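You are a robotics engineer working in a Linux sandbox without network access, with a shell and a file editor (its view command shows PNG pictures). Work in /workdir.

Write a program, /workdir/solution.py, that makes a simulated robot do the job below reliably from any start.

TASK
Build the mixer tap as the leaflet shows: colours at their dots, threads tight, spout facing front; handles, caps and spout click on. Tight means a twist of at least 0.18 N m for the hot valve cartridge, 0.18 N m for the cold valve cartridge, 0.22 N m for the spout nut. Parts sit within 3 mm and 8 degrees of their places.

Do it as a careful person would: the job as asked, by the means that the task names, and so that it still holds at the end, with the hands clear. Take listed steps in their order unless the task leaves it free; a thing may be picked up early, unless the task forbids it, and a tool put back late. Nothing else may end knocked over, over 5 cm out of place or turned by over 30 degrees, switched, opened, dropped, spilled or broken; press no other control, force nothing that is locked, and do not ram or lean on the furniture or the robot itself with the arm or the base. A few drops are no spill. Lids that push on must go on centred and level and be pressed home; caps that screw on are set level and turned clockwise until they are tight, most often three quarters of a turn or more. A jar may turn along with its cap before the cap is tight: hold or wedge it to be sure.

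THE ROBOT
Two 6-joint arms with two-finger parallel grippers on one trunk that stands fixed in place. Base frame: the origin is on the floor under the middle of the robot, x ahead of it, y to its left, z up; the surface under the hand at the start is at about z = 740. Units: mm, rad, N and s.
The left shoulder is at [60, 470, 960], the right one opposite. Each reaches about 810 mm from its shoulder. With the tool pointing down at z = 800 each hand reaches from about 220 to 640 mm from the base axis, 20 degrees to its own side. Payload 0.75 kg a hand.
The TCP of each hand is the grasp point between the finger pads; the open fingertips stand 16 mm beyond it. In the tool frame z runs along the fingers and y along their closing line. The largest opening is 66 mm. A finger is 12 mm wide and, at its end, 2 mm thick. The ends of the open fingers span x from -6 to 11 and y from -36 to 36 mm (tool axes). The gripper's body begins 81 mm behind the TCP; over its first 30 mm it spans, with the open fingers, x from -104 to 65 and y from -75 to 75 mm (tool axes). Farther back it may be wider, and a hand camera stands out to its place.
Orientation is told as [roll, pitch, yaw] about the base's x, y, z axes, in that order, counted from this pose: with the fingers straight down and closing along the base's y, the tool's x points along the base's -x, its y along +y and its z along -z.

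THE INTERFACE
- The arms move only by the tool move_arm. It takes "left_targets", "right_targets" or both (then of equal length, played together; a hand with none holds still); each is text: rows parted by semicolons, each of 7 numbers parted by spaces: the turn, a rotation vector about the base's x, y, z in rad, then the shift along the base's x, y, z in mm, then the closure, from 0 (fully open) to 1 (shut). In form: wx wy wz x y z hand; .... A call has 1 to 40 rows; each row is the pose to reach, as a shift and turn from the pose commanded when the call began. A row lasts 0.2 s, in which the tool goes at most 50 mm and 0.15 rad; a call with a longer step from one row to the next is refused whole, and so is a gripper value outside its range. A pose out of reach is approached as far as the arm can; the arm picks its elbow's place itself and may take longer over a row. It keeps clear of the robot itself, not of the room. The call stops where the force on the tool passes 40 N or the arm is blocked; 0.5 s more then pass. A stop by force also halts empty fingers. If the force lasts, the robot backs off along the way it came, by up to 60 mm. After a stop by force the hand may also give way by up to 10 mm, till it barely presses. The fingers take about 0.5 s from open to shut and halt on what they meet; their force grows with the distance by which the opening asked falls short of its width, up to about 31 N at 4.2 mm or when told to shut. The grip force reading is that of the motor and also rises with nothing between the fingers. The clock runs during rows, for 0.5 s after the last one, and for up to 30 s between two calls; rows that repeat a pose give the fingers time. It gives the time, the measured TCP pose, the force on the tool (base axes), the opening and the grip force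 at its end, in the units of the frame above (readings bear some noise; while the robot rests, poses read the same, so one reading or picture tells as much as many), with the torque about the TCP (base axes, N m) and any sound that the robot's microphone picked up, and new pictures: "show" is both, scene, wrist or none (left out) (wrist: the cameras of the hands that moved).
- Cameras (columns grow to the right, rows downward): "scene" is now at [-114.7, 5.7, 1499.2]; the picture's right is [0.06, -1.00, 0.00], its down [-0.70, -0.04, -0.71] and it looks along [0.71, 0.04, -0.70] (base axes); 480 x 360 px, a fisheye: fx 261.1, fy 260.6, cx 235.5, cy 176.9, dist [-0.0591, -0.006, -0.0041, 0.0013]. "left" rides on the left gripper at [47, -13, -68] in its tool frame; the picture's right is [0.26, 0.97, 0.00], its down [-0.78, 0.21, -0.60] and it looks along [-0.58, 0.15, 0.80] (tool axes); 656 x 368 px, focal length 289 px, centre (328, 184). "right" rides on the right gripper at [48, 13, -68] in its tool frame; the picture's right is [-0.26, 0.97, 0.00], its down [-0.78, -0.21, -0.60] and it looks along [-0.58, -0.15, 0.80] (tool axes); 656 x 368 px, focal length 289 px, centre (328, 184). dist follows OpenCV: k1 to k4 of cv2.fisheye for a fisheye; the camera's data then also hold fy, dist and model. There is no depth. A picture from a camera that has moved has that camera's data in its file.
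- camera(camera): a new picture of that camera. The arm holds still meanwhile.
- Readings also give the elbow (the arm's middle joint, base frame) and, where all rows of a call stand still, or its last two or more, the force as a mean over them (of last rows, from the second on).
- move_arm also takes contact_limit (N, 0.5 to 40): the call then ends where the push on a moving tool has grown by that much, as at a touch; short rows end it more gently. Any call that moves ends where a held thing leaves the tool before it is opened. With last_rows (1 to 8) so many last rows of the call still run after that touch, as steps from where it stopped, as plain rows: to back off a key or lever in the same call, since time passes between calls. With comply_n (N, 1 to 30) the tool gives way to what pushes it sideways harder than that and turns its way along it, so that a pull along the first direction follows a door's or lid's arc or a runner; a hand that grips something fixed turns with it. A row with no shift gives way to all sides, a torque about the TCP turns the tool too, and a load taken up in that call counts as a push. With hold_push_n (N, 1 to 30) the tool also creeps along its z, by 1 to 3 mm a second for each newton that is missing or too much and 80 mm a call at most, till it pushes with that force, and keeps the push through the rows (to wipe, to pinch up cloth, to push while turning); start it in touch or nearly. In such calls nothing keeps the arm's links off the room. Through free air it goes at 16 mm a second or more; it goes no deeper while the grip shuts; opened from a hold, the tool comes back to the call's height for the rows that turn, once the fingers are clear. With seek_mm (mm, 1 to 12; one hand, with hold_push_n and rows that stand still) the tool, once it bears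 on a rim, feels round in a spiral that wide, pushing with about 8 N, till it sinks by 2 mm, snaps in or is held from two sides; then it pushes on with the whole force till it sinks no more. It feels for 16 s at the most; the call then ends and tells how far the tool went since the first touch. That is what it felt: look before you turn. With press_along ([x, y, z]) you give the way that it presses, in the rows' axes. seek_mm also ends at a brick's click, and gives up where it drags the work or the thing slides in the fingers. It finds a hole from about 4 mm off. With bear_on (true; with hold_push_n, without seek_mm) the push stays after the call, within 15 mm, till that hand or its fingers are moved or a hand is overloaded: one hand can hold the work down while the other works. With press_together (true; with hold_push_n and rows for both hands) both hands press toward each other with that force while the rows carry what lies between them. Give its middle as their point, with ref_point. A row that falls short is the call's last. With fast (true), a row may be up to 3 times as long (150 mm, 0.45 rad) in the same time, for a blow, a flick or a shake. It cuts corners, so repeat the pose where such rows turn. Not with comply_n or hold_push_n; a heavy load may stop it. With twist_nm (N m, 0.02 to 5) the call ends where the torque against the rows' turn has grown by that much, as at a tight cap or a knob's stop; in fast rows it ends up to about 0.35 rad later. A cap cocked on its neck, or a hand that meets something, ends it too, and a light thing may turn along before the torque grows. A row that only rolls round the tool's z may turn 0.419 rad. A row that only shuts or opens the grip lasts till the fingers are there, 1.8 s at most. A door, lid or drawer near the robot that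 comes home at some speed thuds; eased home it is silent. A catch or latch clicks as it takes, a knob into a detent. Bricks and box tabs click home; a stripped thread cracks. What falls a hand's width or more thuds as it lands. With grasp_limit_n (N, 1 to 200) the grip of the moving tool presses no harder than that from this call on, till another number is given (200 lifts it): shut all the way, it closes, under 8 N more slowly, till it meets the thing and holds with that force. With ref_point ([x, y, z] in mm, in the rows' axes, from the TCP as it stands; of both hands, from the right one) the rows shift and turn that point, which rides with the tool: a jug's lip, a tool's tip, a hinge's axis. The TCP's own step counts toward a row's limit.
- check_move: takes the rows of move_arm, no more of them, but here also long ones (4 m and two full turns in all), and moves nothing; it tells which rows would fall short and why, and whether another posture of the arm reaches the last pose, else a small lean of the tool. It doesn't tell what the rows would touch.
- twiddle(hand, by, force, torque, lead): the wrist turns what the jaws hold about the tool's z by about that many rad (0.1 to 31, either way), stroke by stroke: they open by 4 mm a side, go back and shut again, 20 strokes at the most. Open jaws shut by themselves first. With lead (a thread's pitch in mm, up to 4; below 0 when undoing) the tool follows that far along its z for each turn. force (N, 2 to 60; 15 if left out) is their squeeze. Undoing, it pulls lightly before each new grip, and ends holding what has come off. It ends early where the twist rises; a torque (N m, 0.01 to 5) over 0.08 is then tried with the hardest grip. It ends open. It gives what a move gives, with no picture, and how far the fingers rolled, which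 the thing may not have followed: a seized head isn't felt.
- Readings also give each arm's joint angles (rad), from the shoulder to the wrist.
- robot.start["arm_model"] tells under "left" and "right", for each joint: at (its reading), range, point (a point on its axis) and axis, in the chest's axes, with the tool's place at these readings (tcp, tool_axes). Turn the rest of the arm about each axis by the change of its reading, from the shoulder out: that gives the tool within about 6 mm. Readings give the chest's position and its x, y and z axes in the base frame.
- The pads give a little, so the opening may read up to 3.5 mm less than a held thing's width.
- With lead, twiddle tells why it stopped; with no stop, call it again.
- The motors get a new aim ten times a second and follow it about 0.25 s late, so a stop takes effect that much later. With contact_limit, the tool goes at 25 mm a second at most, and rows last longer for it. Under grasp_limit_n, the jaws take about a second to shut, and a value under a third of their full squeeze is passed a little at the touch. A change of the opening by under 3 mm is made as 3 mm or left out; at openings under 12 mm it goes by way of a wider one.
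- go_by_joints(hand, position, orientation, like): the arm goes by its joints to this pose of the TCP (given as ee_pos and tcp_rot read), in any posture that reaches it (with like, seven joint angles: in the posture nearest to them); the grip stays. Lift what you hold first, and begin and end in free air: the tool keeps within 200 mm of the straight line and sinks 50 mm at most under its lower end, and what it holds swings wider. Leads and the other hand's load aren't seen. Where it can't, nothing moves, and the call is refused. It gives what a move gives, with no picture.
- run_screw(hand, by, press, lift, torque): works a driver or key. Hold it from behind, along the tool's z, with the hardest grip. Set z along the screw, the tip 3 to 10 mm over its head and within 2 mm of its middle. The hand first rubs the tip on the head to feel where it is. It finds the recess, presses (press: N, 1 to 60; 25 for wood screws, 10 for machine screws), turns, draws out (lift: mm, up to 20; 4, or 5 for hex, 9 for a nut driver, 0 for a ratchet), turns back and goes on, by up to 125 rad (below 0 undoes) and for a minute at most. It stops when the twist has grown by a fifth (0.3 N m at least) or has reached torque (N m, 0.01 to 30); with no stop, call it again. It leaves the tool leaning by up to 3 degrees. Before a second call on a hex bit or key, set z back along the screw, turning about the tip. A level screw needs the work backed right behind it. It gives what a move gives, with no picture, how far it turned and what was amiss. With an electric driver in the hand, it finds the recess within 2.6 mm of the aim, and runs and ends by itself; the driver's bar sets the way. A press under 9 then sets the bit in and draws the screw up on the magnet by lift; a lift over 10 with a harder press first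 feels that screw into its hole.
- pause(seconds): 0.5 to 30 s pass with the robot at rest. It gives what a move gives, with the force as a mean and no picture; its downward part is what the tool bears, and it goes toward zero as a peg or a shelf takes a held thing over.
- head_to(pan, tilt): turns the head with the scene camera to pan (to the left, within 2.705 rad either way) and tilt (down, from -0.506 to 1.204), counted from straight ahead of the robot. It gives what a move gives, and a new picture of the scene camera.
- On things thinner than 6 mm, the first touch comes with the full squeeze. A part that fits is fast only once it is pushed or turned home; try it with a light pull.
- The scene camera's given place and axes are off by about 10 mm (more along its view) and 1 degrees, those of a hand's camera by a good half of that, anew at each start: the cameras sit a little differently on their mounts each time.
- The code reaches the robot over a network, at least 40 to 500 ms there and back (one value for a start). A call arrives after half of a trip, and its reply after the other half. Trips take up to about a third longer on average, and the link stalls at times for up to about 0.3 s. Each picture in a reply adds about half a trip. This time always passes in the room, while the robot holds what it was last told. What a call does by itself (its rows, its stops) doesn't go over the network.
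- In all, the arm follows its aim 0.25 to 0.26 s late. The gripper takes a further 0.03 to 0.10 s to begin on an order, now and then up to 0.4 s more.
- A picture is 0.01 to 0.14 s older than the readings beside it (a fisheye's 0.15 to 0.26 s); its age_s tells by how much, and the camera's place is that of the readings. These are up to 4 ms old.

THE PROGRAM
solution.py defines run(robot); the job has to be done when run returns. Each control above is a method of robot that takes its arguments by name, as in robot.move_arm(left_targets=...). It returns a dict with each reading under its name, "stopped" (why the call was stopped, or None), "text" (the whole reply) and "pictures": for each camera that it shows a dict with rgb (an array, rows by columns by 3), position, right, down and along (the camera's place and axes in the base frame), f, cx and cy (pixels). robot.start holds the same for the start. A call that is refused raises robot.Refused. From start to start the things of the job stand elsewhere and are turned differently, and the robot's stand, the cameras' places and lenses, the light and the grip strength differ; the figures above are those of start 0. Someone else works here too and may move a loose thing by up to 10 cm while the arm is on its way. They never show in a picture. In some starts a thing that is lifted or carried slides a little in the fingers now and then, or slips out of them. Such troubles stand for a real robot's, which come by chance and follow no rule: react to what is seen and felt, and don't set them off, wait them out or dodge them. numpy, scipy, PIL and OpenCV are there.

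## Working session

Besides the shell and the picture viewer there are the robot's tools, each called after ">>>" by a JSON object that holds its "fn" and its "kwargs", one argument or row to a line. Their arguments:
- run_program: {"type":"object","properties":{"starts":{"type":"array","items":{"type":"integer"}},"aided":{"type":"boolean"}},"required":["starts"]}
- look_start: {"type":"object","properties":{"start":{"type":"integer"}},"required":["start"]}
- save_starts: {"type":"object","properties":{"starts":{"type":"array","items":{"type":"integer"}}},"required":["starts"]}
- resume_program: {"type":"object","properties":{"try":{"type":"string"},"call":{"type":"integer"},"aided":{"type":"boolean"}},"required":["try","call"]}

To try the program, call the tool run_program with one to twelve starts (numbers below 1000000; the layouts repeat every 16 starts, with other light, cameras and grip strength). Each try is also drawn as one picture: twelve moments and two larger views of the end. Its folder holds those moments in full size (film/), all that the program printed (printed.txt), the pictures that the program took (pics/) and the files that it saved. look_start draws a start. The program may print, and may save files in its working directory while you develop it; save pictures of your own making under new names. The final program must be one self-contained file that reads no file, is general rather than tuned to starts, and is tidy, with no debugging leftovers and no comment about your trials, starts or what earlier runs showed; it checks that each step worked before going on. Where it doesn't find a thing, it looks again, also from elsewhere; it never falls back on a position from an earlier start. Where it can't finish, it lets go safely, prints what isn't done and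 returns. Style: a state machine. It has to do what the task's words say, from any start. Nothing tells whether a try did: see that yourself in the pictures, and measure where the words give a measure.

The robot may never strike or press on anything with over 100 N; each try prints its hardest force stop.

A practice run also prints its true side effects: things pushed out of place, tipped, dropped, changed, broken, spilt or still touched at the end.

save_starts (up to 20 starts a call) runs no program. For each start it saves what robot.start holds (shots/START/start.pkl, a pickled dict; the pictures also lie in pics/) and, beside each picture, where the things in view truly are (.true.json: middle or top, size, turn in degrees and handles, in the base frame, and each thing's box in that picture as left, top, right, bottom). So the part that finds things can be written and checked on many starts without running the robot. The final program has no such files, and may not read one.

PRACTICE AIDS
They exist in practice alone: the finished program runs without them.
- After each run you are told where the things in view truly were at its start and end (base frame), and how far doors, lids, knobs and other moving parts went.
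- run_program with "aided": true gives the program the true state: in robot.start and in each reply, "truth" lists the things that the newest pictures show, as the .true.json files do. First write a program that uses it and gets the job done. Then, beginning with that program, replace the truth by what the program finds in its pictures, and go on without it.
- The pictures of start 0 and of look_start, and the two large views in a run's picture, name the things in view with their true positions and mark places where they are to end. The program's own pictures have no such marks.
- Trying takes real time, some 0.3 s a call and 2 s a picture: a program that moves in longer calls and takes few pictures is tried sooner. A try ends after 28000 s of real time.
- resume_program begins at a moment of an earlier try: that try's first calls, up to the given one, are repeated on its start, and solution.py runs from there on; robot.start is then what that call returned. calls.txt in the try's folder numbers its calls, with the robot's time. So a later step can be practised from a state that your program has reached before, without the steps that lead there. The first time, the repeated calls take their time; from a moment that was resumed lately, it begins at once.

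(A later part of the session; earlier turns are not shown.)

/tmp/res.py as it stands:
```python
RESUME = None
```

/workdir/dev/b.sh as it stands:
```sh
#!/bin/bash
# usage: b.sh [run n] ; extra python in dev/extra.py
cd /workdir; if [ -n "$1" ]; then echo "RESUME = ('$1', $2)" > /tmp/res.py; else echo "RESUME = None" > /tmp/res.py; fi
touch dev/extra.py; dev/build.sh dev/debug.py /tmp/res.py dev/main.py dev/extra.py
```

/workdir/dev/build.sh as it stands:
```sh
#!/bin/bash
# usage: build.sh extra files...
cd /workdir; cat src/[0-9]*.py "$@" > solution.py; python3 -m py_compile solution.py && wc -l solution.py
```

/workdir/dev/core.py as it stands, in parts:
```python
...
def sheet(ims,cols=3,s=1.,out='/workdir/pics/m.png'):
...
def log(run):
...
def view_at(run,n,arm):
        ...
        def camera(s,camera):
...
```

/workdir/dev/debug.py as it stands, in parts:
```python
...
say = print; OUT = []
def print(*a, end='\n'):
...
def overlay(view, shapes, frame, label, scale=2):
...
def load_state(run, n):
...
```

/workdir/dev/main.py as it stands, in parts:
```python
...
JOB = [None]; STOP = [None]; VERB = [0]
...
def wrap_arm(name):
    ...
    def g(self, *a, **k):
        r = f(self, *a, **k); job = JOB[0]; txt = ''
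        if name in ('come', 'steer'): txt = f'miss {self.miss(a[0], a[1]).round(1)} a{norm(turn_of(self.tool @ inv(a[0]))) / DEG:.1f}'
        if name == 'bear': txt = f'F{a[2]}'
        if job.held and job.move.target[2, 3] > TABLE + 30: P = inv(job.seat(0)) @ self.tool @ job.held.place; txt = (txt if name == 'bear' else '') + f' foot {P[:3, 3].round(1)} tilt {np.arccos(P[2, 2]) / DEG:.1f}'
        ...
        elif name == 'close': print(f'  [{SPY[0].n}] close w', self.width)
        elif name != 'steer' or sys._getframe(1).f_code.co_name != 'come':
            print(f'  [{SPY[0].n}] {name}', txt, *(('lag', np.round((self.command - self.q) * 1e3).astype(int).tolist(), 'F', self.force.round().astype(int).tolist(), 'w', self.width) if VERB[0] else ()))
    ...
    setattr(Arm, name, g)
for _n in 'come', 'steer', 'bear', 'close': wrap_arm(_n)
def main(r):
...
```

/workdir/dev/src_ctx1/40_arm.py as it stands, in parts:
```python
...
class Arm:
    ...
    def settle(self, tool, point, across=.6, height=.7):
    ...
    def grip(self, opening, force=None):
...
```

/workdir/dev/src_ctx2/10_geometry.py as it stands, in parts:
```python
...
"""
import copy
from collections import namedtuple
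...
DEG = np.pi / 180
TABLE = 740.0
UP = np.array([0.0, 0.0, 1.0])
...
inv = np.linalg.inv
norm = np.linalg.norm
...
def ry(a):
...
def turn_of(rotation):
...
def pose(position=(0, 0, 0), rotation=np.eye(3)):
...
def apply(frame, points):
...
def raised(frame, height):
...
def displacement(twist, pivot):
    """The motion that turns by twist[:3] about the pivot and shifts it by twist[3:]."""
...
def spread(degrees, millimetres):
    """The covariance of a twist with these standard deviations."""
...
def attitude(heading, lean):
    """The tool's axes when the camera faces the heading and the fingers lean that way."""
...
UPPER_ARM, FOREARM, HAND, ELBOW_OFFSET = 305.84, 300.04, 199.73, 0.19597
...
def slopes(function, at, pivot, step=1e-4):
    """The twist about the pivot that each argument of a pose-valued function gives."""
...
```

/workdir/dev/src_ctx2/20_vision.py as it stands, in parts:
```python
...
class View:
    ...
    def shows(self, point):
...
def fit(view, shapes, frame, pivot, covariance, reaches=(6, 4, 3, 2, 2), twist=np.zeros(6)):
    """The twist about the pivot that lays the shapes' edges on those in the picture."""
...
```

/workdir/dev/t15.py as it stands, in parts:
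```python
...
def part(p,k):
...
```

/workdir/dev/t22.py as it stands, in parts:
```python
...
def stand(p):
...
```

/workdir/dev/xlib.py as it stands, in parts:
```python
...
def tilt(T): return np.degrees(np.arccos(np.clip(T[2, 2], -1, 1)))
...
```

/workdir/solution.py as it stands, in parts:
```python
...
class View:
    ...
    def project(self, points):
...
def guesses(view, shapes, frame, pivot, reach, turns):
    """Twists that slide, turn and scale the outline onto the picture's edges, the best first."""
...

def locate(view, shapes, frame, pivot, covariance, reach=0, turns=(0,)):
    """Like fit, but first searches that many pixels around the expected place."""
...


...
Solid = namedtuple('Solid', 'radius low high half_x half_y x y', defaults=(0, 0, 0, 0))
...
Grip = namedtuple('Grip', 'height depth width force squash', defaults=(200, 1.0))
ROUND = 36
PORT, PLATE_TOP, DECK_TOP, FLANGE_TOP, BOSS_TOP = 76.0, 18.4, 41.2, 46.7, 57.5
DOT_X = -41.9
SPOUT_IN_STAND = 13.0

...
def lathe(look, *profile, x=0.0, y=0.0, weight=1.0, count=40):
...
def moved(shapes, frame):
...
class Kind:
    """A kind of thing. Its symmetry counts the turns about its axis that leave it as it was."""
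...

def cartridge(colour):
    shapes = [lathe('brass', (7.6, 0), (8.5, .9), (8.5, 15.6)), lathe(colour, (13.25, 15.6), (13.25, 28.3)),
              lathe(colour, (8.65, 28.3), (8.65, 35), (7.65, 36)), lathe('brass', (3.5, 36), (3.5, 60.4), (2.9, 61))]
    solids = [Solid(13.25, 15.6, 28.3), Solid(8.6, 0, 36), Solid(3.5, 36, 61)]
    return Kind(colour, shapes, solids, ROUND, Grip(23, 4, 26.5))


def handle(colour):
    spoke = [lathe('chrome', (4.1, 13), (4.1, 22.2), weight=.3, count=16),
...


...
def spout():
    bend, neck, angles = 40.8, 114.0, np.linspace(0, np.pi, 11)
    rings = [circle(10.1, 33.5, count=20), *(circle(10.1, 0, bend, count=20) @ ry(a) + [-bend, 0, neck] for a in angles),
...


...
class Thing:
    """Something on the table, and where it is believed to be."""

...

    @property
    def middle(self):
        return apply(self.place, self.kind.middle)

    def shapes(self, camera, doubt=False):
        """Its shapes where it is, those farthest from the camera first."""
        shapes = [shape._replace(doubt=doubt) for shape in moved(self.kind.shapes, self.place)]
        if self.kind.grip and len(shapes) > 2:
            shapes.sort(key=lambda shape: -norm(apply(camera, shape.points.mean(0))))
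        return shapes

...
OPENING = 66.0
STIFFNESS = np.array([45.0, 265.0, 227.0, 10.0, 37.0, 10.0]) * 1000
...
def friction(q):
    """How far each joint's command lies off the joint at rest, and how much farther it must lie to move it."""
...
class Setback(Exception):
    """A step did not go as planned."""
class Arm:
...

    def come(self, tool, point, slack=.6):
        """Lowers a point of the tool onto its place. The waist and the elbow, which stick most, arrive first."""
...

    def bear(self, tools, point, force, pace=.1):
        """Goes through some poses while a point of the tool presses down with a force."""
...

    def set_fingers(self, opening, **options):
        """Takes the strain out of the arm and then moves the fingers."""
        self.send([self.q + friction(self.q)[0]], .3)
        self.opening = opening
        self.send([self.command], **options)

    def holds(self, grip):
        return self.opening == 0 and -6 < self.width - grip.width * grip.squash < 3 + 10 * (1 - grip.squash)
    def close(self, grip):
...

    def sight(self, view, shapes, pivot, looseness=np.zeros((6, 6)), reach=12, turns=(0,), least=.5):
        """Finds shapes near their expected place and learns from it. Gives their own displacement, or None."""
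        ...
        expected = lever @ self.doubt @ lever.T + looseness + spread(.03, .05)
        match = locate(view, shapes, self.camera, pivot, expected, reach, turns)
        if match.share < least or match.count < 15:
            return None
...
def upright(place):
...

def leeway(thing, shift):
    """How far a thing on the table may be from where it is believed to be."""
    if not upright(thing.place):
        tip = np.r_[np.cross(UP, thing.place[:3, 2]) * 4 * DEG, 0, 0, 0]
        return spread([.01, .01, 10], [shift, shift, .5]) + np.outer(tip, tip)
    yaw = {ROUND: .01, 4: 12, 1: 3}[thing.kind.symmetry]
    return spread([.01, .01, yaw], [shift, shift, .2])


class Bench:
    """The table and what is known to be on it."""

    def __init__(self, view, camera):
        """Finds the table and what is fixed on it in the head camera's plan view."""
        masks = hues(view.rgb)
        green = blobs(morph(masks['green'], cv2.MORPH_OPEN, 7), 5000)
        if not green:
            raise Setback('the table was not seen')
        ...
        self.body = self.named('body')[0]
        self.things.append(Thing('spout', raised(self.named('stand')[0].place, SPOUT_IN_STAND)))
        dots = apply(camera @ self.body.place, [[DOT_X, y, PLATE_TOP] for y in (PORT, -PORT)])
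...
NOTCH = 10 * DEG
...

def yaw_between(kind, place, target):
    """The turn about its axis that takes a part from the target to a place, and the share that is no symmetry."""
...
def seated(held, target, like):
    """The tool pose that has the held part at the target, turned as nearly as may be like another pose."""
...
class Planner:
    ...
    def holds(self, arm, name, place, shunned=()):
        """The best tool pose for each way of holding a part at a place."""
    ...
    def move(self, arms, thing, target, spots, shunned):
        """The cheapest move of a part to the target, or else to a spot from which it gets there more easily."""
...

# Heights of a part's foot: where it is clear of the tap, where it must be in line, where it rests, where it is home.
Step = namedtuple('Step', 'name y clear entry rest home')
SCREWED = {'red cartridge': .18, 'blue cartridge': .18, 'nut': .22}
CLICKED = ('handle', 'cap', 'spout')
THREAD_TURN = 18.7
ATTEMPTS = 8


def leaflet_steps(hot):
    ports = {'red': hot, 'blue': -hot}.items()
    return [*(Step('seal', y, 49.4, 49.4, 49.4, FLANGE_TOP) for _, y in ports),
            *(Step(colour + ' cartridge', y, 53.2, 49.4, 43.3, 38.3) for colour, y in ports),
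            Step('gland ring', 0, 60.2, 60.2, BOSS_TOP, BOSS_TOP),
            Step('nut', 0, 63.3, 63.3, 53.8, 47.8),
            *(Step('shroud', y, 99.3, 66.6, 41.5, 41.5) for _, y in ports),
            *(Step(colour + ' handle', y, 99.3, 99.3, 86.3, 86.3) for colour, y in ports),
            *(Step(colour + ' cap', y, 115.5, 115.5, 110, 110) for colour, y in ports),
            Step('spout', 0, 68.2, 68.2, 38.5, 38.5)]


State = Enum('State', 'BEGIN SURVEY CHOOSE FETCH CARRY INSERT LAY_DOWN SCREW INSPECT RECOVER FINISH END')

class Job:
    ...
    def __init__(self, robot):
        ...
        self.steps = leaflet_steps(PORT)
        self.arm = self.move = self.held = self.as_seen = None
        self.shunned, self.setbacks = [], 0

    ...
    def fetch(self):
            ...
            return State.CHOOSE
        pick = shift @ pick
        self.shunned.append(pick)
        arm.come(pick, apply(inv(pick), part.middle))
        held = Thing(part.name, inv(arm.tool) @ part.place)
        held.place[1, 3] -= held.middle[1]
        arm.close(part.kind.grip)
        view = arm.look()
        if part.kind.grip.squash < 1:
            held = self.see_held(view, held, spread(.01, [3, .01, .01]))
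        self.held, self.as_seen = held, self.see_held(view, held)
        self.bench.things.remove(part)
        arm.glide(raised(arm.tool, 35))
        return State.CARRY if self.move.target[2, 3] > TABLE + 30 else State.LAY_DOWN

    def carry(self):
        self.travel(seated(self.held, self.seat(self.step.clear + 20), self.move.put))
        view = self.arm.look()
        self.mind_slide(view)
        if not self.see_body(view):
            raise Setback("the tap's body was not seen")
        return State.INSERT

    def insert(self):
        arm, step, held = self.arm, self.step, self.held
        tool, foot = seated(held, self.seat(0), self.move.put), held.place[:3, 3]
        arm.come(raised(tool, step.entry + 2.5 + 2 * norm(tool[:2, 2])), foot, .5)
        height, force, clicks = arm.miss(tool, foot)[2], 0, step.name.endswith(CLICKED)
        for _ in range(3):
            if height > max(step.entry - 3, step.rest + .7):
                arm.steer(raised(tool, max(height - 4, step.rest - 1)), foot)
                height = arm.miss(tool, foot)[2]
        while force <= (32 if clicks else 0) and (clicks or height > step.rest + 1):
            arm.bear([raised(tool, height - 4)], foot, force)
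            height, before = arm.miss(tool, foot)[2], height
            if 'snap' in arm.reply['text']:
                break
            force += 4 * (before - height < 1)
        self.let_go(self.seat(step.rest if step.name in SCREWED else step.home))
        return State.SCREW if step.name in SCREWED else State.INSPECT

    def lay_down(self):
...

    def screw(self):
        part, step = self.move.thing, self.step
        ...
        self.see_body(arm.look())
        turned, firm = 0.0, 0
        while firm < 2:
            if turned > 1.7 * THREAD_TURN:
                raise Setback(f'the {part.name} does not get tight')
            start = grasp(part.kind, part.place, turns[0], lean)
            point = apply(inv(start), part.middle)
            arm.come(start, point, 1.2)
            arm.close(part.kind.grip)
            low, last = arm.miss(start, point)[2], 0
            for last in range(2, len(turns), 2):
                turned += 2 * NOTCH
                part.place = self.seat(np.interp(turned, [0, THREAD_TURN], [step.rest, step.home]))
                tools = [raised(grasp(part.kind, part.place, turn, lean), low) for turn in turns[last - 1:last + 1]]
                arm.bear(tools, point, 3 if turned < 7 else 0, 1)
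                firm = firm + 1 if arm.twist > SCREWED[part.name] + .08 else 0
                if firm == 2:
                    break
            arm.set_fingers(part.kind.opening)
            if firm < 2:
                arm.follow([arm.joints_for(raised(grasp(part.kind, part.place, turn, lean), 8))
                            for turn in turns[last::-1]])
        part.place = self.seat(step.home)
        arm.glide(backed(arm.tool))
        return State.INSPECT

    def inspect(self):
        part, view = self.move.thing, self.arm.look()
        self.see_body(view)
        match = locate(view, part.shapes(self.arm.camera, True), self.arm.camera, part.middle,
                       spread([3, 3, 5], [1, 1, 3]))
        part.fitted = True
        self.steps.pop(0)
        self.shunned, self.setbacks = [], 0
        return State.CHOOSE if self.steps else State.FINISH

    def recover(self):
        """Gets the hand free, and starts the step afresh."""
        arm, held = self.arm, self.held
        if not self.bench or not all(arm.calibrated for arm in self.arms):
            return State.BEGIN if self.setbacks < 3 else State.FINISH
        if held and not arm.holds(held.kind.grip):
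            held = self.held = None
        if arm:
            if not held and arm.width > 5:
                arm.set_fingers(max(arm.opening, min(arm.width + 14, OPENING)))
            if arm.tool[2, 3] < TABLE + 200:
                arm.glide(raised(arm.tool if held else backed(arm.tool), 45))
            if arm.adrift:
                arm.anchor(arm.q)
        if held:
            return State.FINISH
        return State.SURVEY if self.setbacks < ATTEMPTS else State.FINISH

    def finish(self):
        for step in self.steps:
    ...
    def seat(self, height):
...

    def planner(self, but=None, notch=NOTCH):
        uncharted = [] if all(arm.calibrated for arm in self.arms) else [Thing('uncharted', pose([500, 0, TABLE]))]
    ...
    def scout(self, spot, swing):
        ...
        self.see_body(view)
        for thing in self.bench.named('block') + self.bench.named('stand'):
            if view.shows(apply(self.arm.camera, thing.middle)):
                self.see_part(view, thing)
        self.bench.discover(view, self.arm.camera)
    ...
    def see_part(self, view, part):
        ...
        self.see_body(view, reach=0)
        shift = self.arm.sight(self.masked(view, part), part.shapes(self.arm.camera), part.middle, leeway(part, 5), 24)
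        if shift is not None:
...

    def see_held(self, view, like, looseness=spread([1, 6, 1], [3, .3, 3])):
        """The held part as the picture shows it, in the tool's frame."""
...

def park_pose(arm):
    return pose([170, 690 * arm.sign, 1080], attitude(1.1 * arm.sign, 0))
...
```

```bash
cd /workdir; cat > dev/extra.py <<'E'
KEEP = False
def main(r):
    rng = np.random.default_rng(1)
    arms = [Arm(r, 'left'), Arm(r, 'right')]
    for a in arms: a.anchor(a.joints_for(park_pose(a)))
    JOB[0] = Job.__new__(Job); JOB[0].held = None
    send = Arm.send; PACE = [.1, 0]
    def slow(self, commands, pace=1., **o):
        if pace == .1: return send(self, list(commands) + [commands[-1]] * PACE[1], PACE[0], **o)
        return send(self, commands, pace, **o)
    Arm.send = slow
    res = {}
    for a in arms:
        for k in range(6):
            lean = (0, 20, -50)[k % 3] * DEG; p = np.array([rng.uniform(420, 520), a.sign * rng.uniform(80, 200), 930])
            T = pose(p, attitude(a.radial(p) + (np.pi * .9 * a.sign if lean < 0 else 0) + rng.uniform(-.2, .2), lean)); pt = np.zeros(3)
            for v in (.1, 0), (.03, 0), (.012, 0):
                PACE[:] = v
                a.follow([a.joints_for(raised(T, 35))]); q = a.joints_for(T)
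                a.glide(a.tool_at(q + a.fine(q, np.r_[0, 0, 0, 12 * UP], p)))
                row = [a.miss(raised(T, 12), pt)]
                for h in 6, 3, 0, -3:
                    a.steer(raised(T, h), pt); row.append(a.miss(raised(T, h), pt))
                before = a.tool[:3, 3]; send(a, [a.command]); row.append(a.tool[:3, 3] - before)
                res.setdefault(v, []).append(row)
        a.follow([a.joints_for(park_pose(a))])
    for v, R in res.items():
        R = np.array(R); say(v, 'lat rms', np.sqrt((R[..., :2] ** 2).sum(2).mean(0)), 'max', norm(R[..., :2], axis=2).max(0), 'z mean', R[..., 2].mean(0), 'sd', R[..., 2].std(0))
E
dev/b.sh
```

```text
1658 solution.py
```

>>> {"fn": "run_program", "kwargs": {
  "starts": [0,1],
  "aided": true
}}

```text
start 0: the program ran to its end; ended at 472 s after 258 calls; force stops 0; side effects: none; picture: runs/033_start0/film.png
truly, at the start (base frame, mm): valve seal middle [314.0, 230.0, 743.0], turned -159.0 degrees; chrome shroud middle [598.0, 248.0, 759.0], turned -87.0 degrees; valve seal middle [335.0, 144.0, 743.0], turned 151.0 degrees; chrome shroud middle [291.0, -142.0, 759.0], turned -52.0 degrees; nylon gland ring middle [474.0, 325.0, 743.0], turned 135.0 degrees; spout nut middle [617.0, -309.0, 750.0], turned -172.0 degrees; swan neck spout middle [539.0, -210.0, 835.0], turned -90.0 degrees; hot valve cartridge middle [645.0, 377.0, 753.0], turned 123.0 degrees; cold valve cartridge middle [414.0, 149.0, 757.0], turned 141.0 degrees; hot cross handle middle [644.0, 101.0, 755.0], turned -165.0 degrees; cold cross handle middle [334.0, -47.0, 755.0], turned 126.0 degrees; cold index cap middle [370.0, 92.0, 746.0], turned -59.0 degrees
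truly, at the end (base frame, mm): valve seal middle [314.0, 230.0, 743.0], turned -159.0 degrees; chrome shroud middle [598.0, 248.0, 759.0], turned -87.0 degrees; valve seal middle [335.0, 144.0, 743.0], turned 151.0 degrees; chrome shroud middle [291.0, -142.0, 759.0], turned -52.0 degrees; nylon gland ring middle [474.0, 325.0, 743.0], turned 135.0 degrees; spout nut middle [617.0, -309.0, 750.0], turned -172.0 degrees; swan neck spout middle [539.0, -210.0, 835.0], turned -90.0 degrees; hot valve cartridge middle [645.0, 377.0, 753.0], turned 123.0 degrees; cold valve cartridge middle [414.0, 149.0, 757.0], turned 141.0 degrees; hot cross handle middle [644.0, 101.0, 755.0], turned -165.0 degrees; cold cross handle middle [334.0, -47.0, 755.0], turned 126.0 degrees; cold index cap middle [370.0, 92.0, 746.0], turned -59.0 degrees
(0.1, 0) lat rms [1.49 0.73 0.61 0.56 0.51 0.19] max [3.45 1.89 1.07 0.88 0.87 0.43] z mean [ 0.15 -0.13  0.46 -0.37 -0.07 -0.17] sd [1.77 1.29 1.16 1.35 1.2  0.15]
(0.03, 0) lat rms [1.33 1.09 0.81 0.69 0.69 0.14] max [2.47 2.83 1.47 1.03 1.2  0.24] z mean [-0.37  0.4  -0.43  0.62 -0.88 -0.15] sd [1.56 1.56 1.51 1.4  1.5  0.12]
(0.012, 0) lat rms [1.67 0.88 0.79 0.61 0.69 0.16] max [3.91 1.36 1.39 0.95 1.05 0.33] z mean [-0.34  0.71 -0.95  0.06  0.75 -0.25] sd [1.02 2.55 1.36 1.38 0.83 0.14]
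real 192 cpu 2 calls 258

start 1: the program ran to its end; ended at 523 s after 258 calls; force stops 0; side effects: none; picture: runs/033_start1/film.png
truly, at the start (base frame, mm): valve seal middle [601.0, -165.0, 743.0], turned 35.0 degrees; chrome shroud middle [371.0, -180.0, 759.0], turned 60.0 degrees; valve seal middle [345.0, -57.0, 743.0], turned -18.0 degrees; chrome shroud middle [626.0, -240.0, 759.0], turned -161.0 degrees; nylon gland ring middle [337.0, -379.0, 743.0], turned 126.0 degrees; spout nut middle [496.0, -343.0, 750.0], turned -104.0 degrees; swan neck spout middle [539.0, -460.0, 835.0], turned -90.0 degrees; hot valve cartridge middle [324.0, 174.0, 753.0], turned 149.0 degrees; cold valve cartridge middle [263.0, 84.0, 753.0], turned -32.0 degrees; hot cross handle middle [435.0, 252.0, 755.0], turned 9.0 degrees; cold cross handle middle [602.0, -363.0, 755.0], turned 38.0 degrees; hot index cap middle [294.0, -110.0, 746.0], turned 22.0 degrees; cold index cap middle [669.0, -352.0, 746.0], turned 79.0 degrees
truly, at the end (base frame, mm): chrome shroud middle [371.0, -180.0, 759.0], turned 60.0 degrees; valve seal middle [345.0, -57.0, 743.0], turned -18.0 degrees; chrome shroud middle [626.0, -240.0, 759.0], turned -161.0 degrees; nylon gland ring middle [337.0, -379.0, 743.0], turned 126.0 degrees; spout nut middle [496.0, -343.0, 750.0], turned -104.0 degrees; swan neck spout middle [539.0, -460.0, 835.0], turned -90.0 degrees; hot valve cartridge middle [324.0, 174.0, 753.0], turned 149.0 degrees; cold valve cartridge middle [263.0, 84.0, 753.0], turned -32.0 degrees; hot cross handle middle [435.0, 252.0, 755.0], turned 9.0 degrees; cold cross handle middle [602.0, -363.0, 755.0], turned 38.0 degrees; hot index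 cap middle [294.0, -110.0, 746.0], turned 22.0 degrees
(0.1, 0) lat rms [0.83 0.54 0.66 0.53 0.56 0.18] max [1.54 1.07 1.05 0.74 0.98 0.45] z mean [ 0.47  0.96 -0.03  0.46  0.25 -0.26] sd [1.63 1.3  0.98 1.25 1.35 0.22]
(0.03, 0) lat rms [0.99 0.74 0.67 0.84 0.66 0.17] max [1.79 1.26 1.14 1.67 1.05 0.33] z mean [ 0.37  1.27 -0.09 -0.54 -0.35 -0.09] sd [1.03 1.5  1.34 1.72 1.22 0.2 ]
(0.012, 0) lat rms [0.74 0.62 0.49 0.61 0.65 0.15] max [1.12 1.06 0.97 1.29 1.15 0.36] z mean [ 0.81  1.51 -0.29 -0.28  0.18 -0.18] sd [1.49 2.06 1.55 0.86 1.1  0.24]
real 205 cpu 2 calls 258
```

```bash
cd /workdir; cat > dev/t50.py <<'E'
exec(open('/workdir/dev/core.py').read())
run='032_start0'; L=log(run)
print([t for t in L[940]['d']['truth'] if 'spout' in t['name']])
job,_=load_state(run,940); job2,_=load_state(run,937); arm=job.arm; part=job2.bench.named('spout')[0]; stand=job.bench.named('stand')[0]
print(part.place[:3,3],stand.place[:3,3],turn_of(stand.place)/DEG)
v=view_at(run,940,arm); sh=part.shapes(arm.camera); res=[]; piv=apply(part.place,[0,0,20])
for r in (-3,0,3):
  for r2 in (-3,0,3):
    for y in (-6,0,6):
        res.append(fit(v,sh,arm.camera,piv,spread([3,3,8],[3,3,2]),(14,10,8,6,4,3,2,2),twist=np.array([r*DEG,r2*DEG,y*DEG,0,0,0])))
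res.sort(key=lambda m:-m.share)
for m in res[:5]: print(round(m.share,2),m.twist[:3]/DEG,m.twist[3:])
m=res[0]; ims=[overlay(v,sh,arm.camera@displacement(m.twist,piv),'940')]
# survey views that show the spout
job,_=load_state(run,47)
for n in L:
    if L[n]['name']=='camera' and n<50 and L[n]['kw']['camera']=='right':
        arm=job.arms[1]; v=view_at(run,n,arm)
        if v.shows(apply(arm.camera,part.middle)): ims.append(overlay(v,part.shapes(arm.camera),arm.camera,str(n)))
sheet(ims[:4],2,.6)
E
python dev/t50.py
```

```text
[{'name': 'spout nut', 'centre': [490.0, 100.0, 798.0], 'size': [44.0, 44.0, 21.0], 'yaw': -98.0, 'tilt': 0, 'foot_top_z': [788.0, 809.0]}, {'name': 'swan neck spout', 'centre': [539.0, -210.0, 835.0], 'size': [27.0, 105.0, 164.0], 'yaw': -90.0, 'tilt': 2, 'foot_top_z': [751.0, 918.0]}]
[ 595.82 -203.84  753.  ] [ 591.2  -199.58  739.97] [ 0.   -0.   -0.91]
0.81 [-0.11 -1.87  0.46] [-4.62  6.43 -5.18]
0.81 [-0.1  -1.89  0.46] [-4.6   6.44 -5.17]
0.81 [-0.16 -1.73  0.42] [-4.8   6.24 -5.21]
0.8 [-0.3  -1.59  0.39] [-4.95  5.85 -5.28]
0.8 [-0.13 -1.79  0.42] [-4.73  6.31 -5.18]
```

View /workdir/pics/m.png

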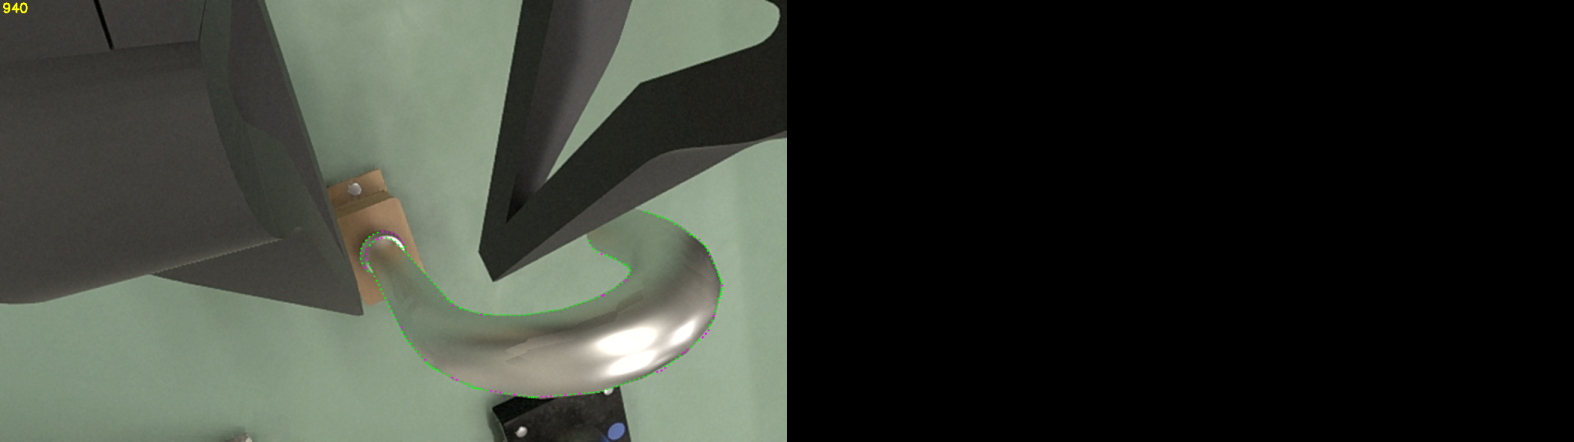

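```bash
cd /workdir; cat > dev/extra.py <<'E'
KEEP = False
def main(r):
    job, state = load_state(*RESUME); job.robot = r; r.n = RESUME[1]; JOB[0] = job
    for a in job.arms: a.robot = r
    arm = job.arm
    for name, lean, dz in ('blue cartridge', 20, 0), ('blue cartridge', 20, -3), ('red cartridge', 0, 0), ('red cartridge', 0, -3), ('red cartridge', 0, 3):
        part = job.bench.named(name)[0]
        turn = (-45 if lean else -20) * DEG
        T = raised(grasp(part.kind, part.place, turn, lean * DEG), dz); pt = apply(inv(T), part.middle)
        arm.opening = part.kind.opening; job.travel(backed(T)); job.see_body(arm.look()); arm.come(T, pt, 1)
        arm.opening = 0; arm.send([arm.command], grasp_limit_n=200); out = []; q0 = arm.q[5]
        for k in range(9):
            arm.send([arm.command - np.array([0, 0, 0, 0, 0, .012 if k < 5 else .05]) * arm.sign], .3)
            out.append(f'{arm.twist * 100:.0f}/{-arm.torque[2] * 100:.0f}/{(arm.q[5] - q0) * 1e3:.0f}')
        say(name, lean, dz, 'z', arm.miss(T, pt).round(1), 'grip', arm.reply['left_gripper_force'], arm.width, ' '.join(out))
        arm.opening = part.kind.opening; arm.send([arm.command]); arm.glide(backed(arm.tool))
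    arm.come(raised(T, -3), pt, 1)
    d = r.twiddle(hand='left', by=1.5, torque=.3, lead=1.6); say(d['text'][:400])
E
dev/b.sh 032_start0 498
```

```text
1648 solution.py
```

>>> {"fn": "resume_program", "kwargs": {
  "try": "032_start0",
  "call": 498,
  "aided": true
}}

```text
start 0: the program ran to its end; ended at 1009 s after 97 calls; force stops 0; side effects: none; picture: runs/034_start0/film.png
truly, at the start (base frame, mm): valve seal middle [314.0, 230.0, 743.0], turned -159.0 degrees; chrome shroud middle [598.0, 248.0, 759.0], turned -87.0 degrees; valve seal middle [335.0, 144.0, 743.0], turned 151.0 degrees; chrome shroud middle [291.0, -142.0, 759.0], turned -52.0 degrees; nylon gland ring middle [474.0, 325.0, 743.0], turned 135.0 degrees; spout nut middle [617.0, -309.0, 750.0], turned -172.0 degrees; swan neck spout middle [539.0, -210.0, 835.0], turned -90.0 degrees; hot valve cartridge middle [645.0, 377.0, 753.0], turned 123.0 degrees; cold valve cartridge middle [414.0, 149.0, 757.0], turned 141.0 degrees; hot cross handle middle [644.0, 101.0, 755.0], turned -165.0 degrees; cold cross handle middle [334.0, -47.0, 755.0], turned 126.0 degrees; cold index cap middle [370.0, 92.0, 746.0], turned -59.0 degrees
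truly, at the end (base frame, mm): valve seal middle [491.0, 24.0, 790.0], turned 30.0 degrees; chrome shroud middle [598.0, 248.0, 759.0], turned -87.0 degrees; valve seal middle [490.0, 176.0, 790.0], turned 171.0 degrees; chrome shroud middle [291.0, -142.0, 759.0], turned -52.0 degrees; nylon gland ring middle [474.0, 325.0, 743.0], turned 135.0 degrees; spout nut middle [617.0, -309.0, 750.0], turned -172.0 degrees; swan neck spout middle [539.0, -210.0, 835.0], turned -90.0 degrees; hot valve cartridge middle [490.0, 176.0, 809.0], turned -179.0 degrees; cold valve cartridge middle [490.0, 24.0, 809.0], turned 132.0 degrees; hot cross handle middle [644.0, 101.0, 755.0], turned -165.0 degrees; cold cross handle middle [334.0, -47.0, 755.0], turned 126.0 degrees; leaflet middle [814.0, 100.0, 873.0], turned -91.0 degrees
blue cartridge 20 0 z [ 0.5 -0.  -2.8] grip 31.0 25.7 16/-25/-2 19/-21/-11 31/-26/-12 27/-31/-28 25/-33/-42 26/-29/-91 31/-29/-136 28/-20/-189 31/-27/-236
blue cartridge 20 -3 z [-1.5  2.5 -4.2] grip 30.7 27.3 5/-17/2 10/-11/-5 11/-21/-16 13/-24/-26 11/-12/-40 22/-30/-80 25/-29/-127 11/-19/-190 7/-10/-244
red cartridge 0 0 z [ 0.8 -0.3  0.8] grip 30.9 25.3 10/-10/0 20/-19/-2 13/-24/-21 14/-21/-32 19/-25/-39 22/-26/-86 34/-40/-124 35/-47/-173 29/-43/-229
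red cartridge 0 -3 z [-0.1  0.5 -1.2] grip 31.0 25.3 14/-14/-2 23/-28/-5 26/-29/-14 26/-33/-26 27/-31/-37 21/-29/-93 24/-26/-140 25/-32/-189 30/-39/-234
red cartridge 0 3 z [ 1.5 -1.1  0.3] grip 31.1 25.3 15/-11/0 20/-28/-7 19/-32/-20 19/-33/-32 19/-25/-44 15/-24/-98 11/-17/-152 19/-23/-194 27/-34/-236
clock: 1009.1
left_ee_pos: [489.4, 167.0, 810.3]
left_tcp_rot: [0.039, 0.026, -1.777]
left_wrist_force: [0.6, -1.0, 1.3]
left_mean force: [1.02, -1.57, 0.41]
left_torque: [0.01, 0.09, 0.02]
left_width: 40.7
left_gripper_force: 0.1
left_joint angles: [0.63, 0.756, 0.0, 1.255, -0.045, 1.107, -1.129]
left_elbow: [260.9, 323.0, 1137.1]
right_ee_pos: [163.2, -695.1, 1082.2]
right_tcp_rot: [0.07, -0.003
real 89 cpu 2 calls 595
```

```bash
cd /workdir; : > dev/extra.py; cat > dev/ed.py <<'E'
def sub(f,a,b):
    f=f if '/' in f else __import__('glob').glob(f'/workdir/src/{f}*')[0]
    s=open(f).read(); assert s.count(a)==1,(f,s.count(a),a); open(f,'w').write(s.replace(a,b))
def put(f,start,end,new):
    """replace from the text `start` up to (not including) `end`"""
    f=f if '/' in f else __import__('glob').glob(f'/workdir/src/{f}*')[0]
    s=open(f).read(); assert s.count(start)==1,(f,s.count(start),start); i=s.index(start); j=s.index(end,i+1) if end else len(s)
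    open(f,'w').write(s[:i]+new+s[j:])
E
python - <<'E'
exec(open('/workdir/dev/ed.py').read())
put('30','def cartridge(colour):','def handle(','''def cartridge(colour):
    shapes = [lathe('brass', (6.8, 0), (8.68, 1.8), (8.68, 15.75)), lathe(colour, (13.17, 15.75), (13.17, 29.3)),
              lathe(colour, (8.83, 29.3), (8.83, 35.7), (6.5, 37.8)), lathe('brass', (3.86, 37.8), (3.86, 60.5), (3.1, 61.3))]
    solids = [Solid(13.25, 15.7, 29.3), Solid(8.8, 0, 37.8), Solid(3.9, 37.8, 61.3)]
    return Kind(colour, shapes, solids, ROUND, Grip(23, 4, 26.5))


''')
sub('30','SPOUT_IN_STAND = 13.0','SPOUT_IN_STAND = pose([1.0, 0, 11.0], ry(-2 * DEG))')
sub('30','40.8, 114.0,','40.8, 112.6,')
sub('50',"Thing('spout', raised(self.named('stand')[0].place, SPOUT_IN_STAND))","Thing('spout', self.named('stand')[0].place @ SPOUT_IN_STAND)")
put('50','def leeway(','class Bench','''def leeway(thing, shift):
    """How far a thing on the table may be from where it is believed to be."""
    if not upright(thing.place):
        tip = np.r_[np.cross(UP, thing.place[:3, 2]) * 4 * DEG, 0, 0, 0]
        return spread([.01, .01, 10], [shift, shift, .5]) + np.outer(tip, tip)
    if thing.name == 'spout':
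        return spread([1, 1, 5], [shift, shift, .7])
    return spread([.01, .01, {ROUND: .01, 4: 12, 1: 3}[thing.kind.symmetry]], [shift, shift, .2])


def spins(thing):
    """Turns about its own axis from which to search for a thing that looks different when turned."""
    angles = {4: (-30, -15, 15, 30)}.get(thing.kind.symmetry, ())
    return [np.r_[thing.place[:3, 2] * angle * DEG, 0, 0, 0] for angle in angles]


''')
put('20','def locate(',None,'''def locate(view, shapes, frame, pivot, covariance, reach=0, turns=(0,), spins=()):
    """Like fit, but first searches that many pixels around the expected place, and then tries some spins."""
    def merit(match):
        return match.count * match.share

    starts = [np.zeros(6)] + (guesses(view, shapes, frame, pivot, reach, turns)[:2] if reach else [])
    matches = [fit(view, shapes, frame, pivot, covariance, twist=start) for start in starts]
    if reach:
        matches.append(fit(view, shapes, frame, pivot, covariance, (14, 10, 8, 6, 4, 3, 2, 2)))
    best = max(matches, key=merit)
    return max([best, *(fit(view, shapes, frame, pivot, covariance, twist=best.twist + spin) for spin in spins)], key=merit)


''')
put('40','    def come(','    def bear(','''    def settle(self, tool, point, slack):
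        """Steers a point of the tool down onto its place."""
        for _ in range(6):
            *aside, above = self.miss(tool, point)
            if above < 1 and norm(aside) < slack - min(above, 0) / 3:
                return
            self.steer(tool, point)
        *aside, above = self.miss(tool, point)
        if norm(aside) > 2.5 or above > 3:
            raise Setback(f'the {self.side} hand did not get to its place')

    def come(self, tool, point, slack=.7):
        """Lowers a point of the tool onto its place. The waist and the elbow, which stick most, arrive first."""
        q = self.joints_for(tool)
        self.glide(self.tool_at(q + self.fine(q, np.r_[0, 0, 0, 12 * UP], apply(tool, point))))
        self.steer(raised(tool, 4), point)
        self.settle(tool, point, slack)

    def sink(self, tool, point):
        """Lowers a point of the tool till it is at its place or bears on something, and tells how far above it is."""
        above, stalls = self.miss(tool, point)[2], 0
        while above > .5 and stalls < 2:
            self.steer(raised(tool, max(above - 4, -1)), point)
            above, before = self.miss(tool, point)[2], above
            stalls = stalls + 1 if before - above < .6 else 0
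        return above

    def press(self, point, most):
        """Presses a point of the tool down ever harder till something snaps, and eases off. Tells whether it did."""
        start, base, (sag, play) = self.tool, self.q, friction(self.q)
        down = self.fine(base, np.r_[0, 0, 0, -UP], apply(start, point))
        lever, brace, snapped = -slopes(self.tool_at, base, apply(start, point))[5], np.zeros(6), False
        for force in range(6, most + 1, 3):
            target = base - down * self.miss(start, point)[2]
            brace += (target - self.q) * [.5, 0, 0, .5, .5, 0]
            torque = force * lever
            self.send([target + brace + sag + play * np.tanh(torque / 500) + torque / STIFFNESS], .1)
            snapped = any(sound in self.reply['text'] for sound in ('snap', 'click'))
            if snapped:
                break
        self.send([base - down * self.miss(start, point)[2] + sag], .1)
        return snapped

''')
put('40','    def set_fingers(','    def holds(','''    def set_fingers(self, opening, **options):
        self.opening = opening
        self.send([self.command], **options)

''')
sub('40','reach=12, turns=(0,), least=.5):','reach=12, **search):')
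sub('40','''pivot, expected, reach, turns)
        if match.share < least or''','''pivot, expected, reach, **search)
        if match.share < .5 or''')
put('60','def yaw_between','def yaw_between','') if 0 else None
sub('60','''def yaw_between(''','''def peering(arm, tool):
    """A pose like another from which the camera looks well down: the hand dips, and the wrist rises in its place."""
    dip = ry(max(0, np.arccos(-(tool @ inv(arm.eye))[2, 2]) - 60 * DEG))
    dipped = tool @ pose(HAND * (dip @ UP - UP), dip)
    return raised(dipped, tool[2, 3] - dipped[2, 3])


def yaw_between(''')
put('70','# Heights of a part','State = Enum','''# Heights of a part's foot: where it is clear of the tap, where it must be in line, where it rests, where it is home.
Step = namedtuple('Step', 'name y clear entry rest home')
SCREWED = {'red cartridge': .18, 'blue cartridge': .18, 'nut': .22}
CLICKED = ('handle', 'cap', 'spout')
THREAD_TURN = 18.7
ATTEMPTS = 8


def leaflet_steps(hot):
    ports = {'red': hot, 'blue': -hot}.items()
    return [*(Step('seal', y, 49.4, 49.4, 49.7, FLANGE_TOP) for _, y in ports),
            *(Step(colour + ' cartridge', y, 53.2, 49.4, 43.3, 38.3) for colour, y in ports),
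            Step('gland ring', 0, 60.2, 60.2, BOSS_TOP, BOSS_TOP),
            Step('nut', 0, 63.3, 63.3, 53.8, 47.8),
            *(Step('shroud', y, 99.6, 67.6, 41.5, 41.5) for _, y in ports),
            *(Step(colour + ' handle', y, 99.6, 99.6, 87.5, 86.3) for colour, y in ports),
            *(Step(colour + ' cap', y, 115.5, 115.5, 112, 110) for colour, y in ports),
            Step('spout', 0, 68.2, 68.2, 39, 37.5)]


''')
put('70','        pick = shift @ pick','    def screw(','''        pick = shift @ pick
        self.shunned.append(pick)
        arm.come(pick, apply(inv(pick), part.middle))
        arm.close(part.kind.grip)
        self.gripped = Thing(part.name, inv(arm.tool) @ part.place)
        self.gripped.place[1, 3] -= self.gripped.middle[1]
        self.held = self.gripped
        self.bench.things.remove(part)
        arm.glide(raised(arm.tool, 45 if part.name == 'spout' else 25))
        return State.CARRY if self.move.target[2, 3] > TABLE + 30 else State.LAY_DOWN

    def carry(self):
        self.travel(peering(self.arm, self.aim(self.step.clear + 22)))
        view = self.arm.look()
        self.see_held(view)
        if not self.see_body(view):
            raise Setback("the tap's body was not seen")
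        return State.INSERT

    def insert(self):
        arm, step = self.arm, self.step
        hover = step.entry + 2.5 + 2 * norm(self.move.put[:2, 2])
        if norm(turn_of(arm.tool @ inv(self.aim(0)))) > 10 * DEG:
            self.travel(self.aim(step.clear + 22))
        arm.come(self.aim(max(hover, step.clear + 2) + 4), self.foot, 1)
        view = arm.look()
        self.see_held(view)
        self.see_body(view, reach=0)
        arm.sink(self.aim(hover + 3), self.foot)
        arm.settle(self.aim(hover), self.foot, .5)
        if arm.sink(self.aim(step.rest), self.foot) > max(3.5, (step.entry - step.rest) / 2):
            raise Setback(f'the {step.name} does not go in')
        if step.name.endswith(CLICKED) and not arm.press(self.foot, 33):
            raise Setback(f'the {step.name} does not click')
        self.let_go(self.seat(step.rest if step.name in SCREWED else step.home))
        self.fast = step.name.endswith(CLICKED)
        return State.INSPECT

    def lay_down(self):
        arm, target = self.arm, self.move.target
        self.travel(seated(self.held, raised(target, 30), self.move.put))
        self.see_held(arm.look())
        arm.come(seated(self.held, raised(target, 1), self.move.put), self.held.middle, 1.5)
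        arm.sink(seated(self.held, target, self.move.put), self.held.middle)
        self.let_go(target)
        return State.CHOOSE

''')
put('70','        turned, firm = 0.0, 0','    def recover(','''        turned, firm = 0.0, 0
        while firm < 3:
            if turned > 2 * THREAD_TURN:
                raise Setback(f'the {part.name} does not get tight')
            start = grasp(part.kind, part.place, turns[0], lean)
            point = apply(inv(start), part.middle)
            arm.come(raised(start, 1), point, 1.2)
            arm.close(part.kind.grip)
            low, last = arm.miss(start, point)[2], 0
            for last in range(2, len(turns), 2):
                turned += 2 * NOTCH
                part.place = self.seat(np.interp(turned, [0, THREAD_TURN], [step.rest, step.home]))
                tools = [raised(grasp(part.kind, part.place, turn, lean), low) for turn in turns[last - 1:last + 1]]
                arm.bear(tools, point, 3 if turned < 7 else 0, 1)
                firm += turned > .85 * THREAD_TURN and arm.twist > SCREWED[part.name] + .07
                if firm == 3:
                    break
            arm.set_fingers(part.kind.opening)
            if firm < 3:
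                arm.follow([arm.joints_for(raised(grasp(part.kind, part.place, turn, lean), 8))
                            for turn in turns[last::-1]])
        part.place, self.fast = self.seat(step.home), True
        arm.glide(backed(arm.tool))
        return State.INSPECT

    def inspect(self):
        """Checks that the part sits where it was put."""
        part, view, step = self.move.thing, self.arm.look(), self.step
        self.see_body(view)
        camera = self.arm.camera
        match = locate(view, part.shapes(camera, True), camera, part.middle, spread([3, 3, 8], [1, 1, 2]), 12,
                       spins=spins(part))
        shift = displacement(match.twist, part.middle)
        corners = apply(part.place, part.kind.corners)
        offset = norm(view.project(apply(camera @ shift, corners)) - view.project(apply(camera, corners)), axis=1).max()
        print('    offset', round(offset * norm(apply(camera, part.middle)) / view.focal, 1))
        if not self.fast and (match.share < .55 or abs(match.twist[5]) > 3):
            self.bench.things.remove(part)
            raise Setback(f'the {part.name} does not sit on the tap')
        if part.name in SCREWED and not self.fast:
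            return State.SCREW
        part.fitted = True
        self.steps.pop(0)
        self.shunned, self.setbacks = [], 0
        return State.CHOOSE if self.steps else State.FINISH

''')
put('70','    def recover(','    def finish(','''    def recover(self):
        """Gets the hand free, and starts the step afresh."""
        arm = self.arm
        if not self.bench or not all(arm.calibrated for arm in self.arms):
            return State.BEGIN if self.setbacks < 3 else State.FINISH
        if self.held and not arm.holds(self.held.kind.grip):
            self.held = None
        if arm:
            if not self.held and arm.width > 5:
                arm.set_fingers(max(arm.opening, min(arm.width + 14, OPENING)))
            if arm.tool[2, 3] < TABLE + 200:
                arm.glide(raised(arm.tool if self.held else backed(arm.tool), 45))
            if arm.adrift:
                arm.anchor(arm.q)
        if self.held:
            return State.CARRY if self.setbacks < 4 and self.move.target[2, 3] > TABLE + 30 else State.FINISH
        return State.SURVEY if self.setbacks < ATTEMPTS else State.FINISH

''')
sub('70','''        self.arm = self.move = self.held = self.as_seen = None
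        self.shunned, self.setbacks = [], 0''','''        self.arm = self.move = self.held = self.gripped = None
        self.shunned, self.setbacks, self.fast = [], 0, False''')
sub('70','''    def planner(self''','''    @property
    def foot(self):
        return self.held.place[:3, 3]

    def aim(self, height):
        """The tool pose that has the held part's foot at a height over its seat."""
        return seated(self.held, self.seat(height), self.move.put)

    def planner(self''')
sub('70','''        for thing in self.bench.named('block') + self.bench.named('stand'):
            if view.shows(apply(self.arm.camera, thing.middle)):
''','''        for thing in self.bench.things:
            if thing.name in ('block', 'stand', 'spout') and view.shows(apply(self.arm.camera, thing.middle)):
''')
sub('70',"leeway(part, 5), 24)","leeway(part, 5), 24,\n                               spins=spins(part))")
put('70','    def see_held(','def park_pose','''    def see_held(self, view):
        """Corrects the held part's place in the hand. The picture tells little of its distance and its tilt."""
        part, eye = self.gripped, self.arm.eye
        if not self.arm.holds(part.kind.grip):
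            raise Setback(f'the {part.name} has left the fingers')
        spin = np.r_[part.place[:3, 2] * (part.kind.symmetry != ROUND) * 8 * DEG, 0, 0, 0]
        expected = spread([.4, 1.5, .4], [1.2, .4, 1.2]) + np.outer(spin, spin)
        shapes = moved(part.shapes(eye, True), np.diag([1, part.kind.grip.squash, 1, 1]))
        match = locate(view, shapes, eye, part.middle, 9 * expected, 30, spins=spins(part))
        if match.share > .55:
            ray = np.r_[0, 0, 0, view.ray(view.project(apply(eye, part.middle))) @ eye[:3, :3]]
            noise = inv(match.information) + np.outer(ray, ray) + spread(1.5, .1)
            if match.twist @ np.linalg.solve(expected + noise, match.twist) > 12:
                expected = 20 * expected
            twist = expected @ np.linalg.solve(expected + noise, match.twist)
            self.held = Thing(part.name, displacement(twist, part.middle) @ part.place)


''')
sub('/workdir/dev/main.py',"for _n in 'come', 'steer', 'bear', 'close': wrap_arm(_n)","for _n in 'come', 'settle', 'sink', 'press', 'bear', 'close': wrap_arm(_n)")
put('/workdir/dev/main.py',"        if name in ('come', 'steer'): txt","        if name == 'bear': txt","        if name in ('come', 'sink', 'settle'): txt = f'miss {self.miss(a[0], a[1]).round(1)} a{norm(turn_of(self.tool @ inv(a[0]))) / DEG:.1f}'\n")
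sub('/workdir/dev/main.py',"elif name != 'steer' or sys._getframe(1).f_code.co_name != 'come':","elif name != 'settle' or sys._getframe(1).f_code.co_name != 'come':")
E
sed -i 's/^import copy/import copy/' src/10_geometry.py; dev/b.sh; python -m pyflakes solution.py 2>/dev/null | head; python -c "import ast;ast.parse(open('solution.py').read())"
```

```text
1698 solution.py
```

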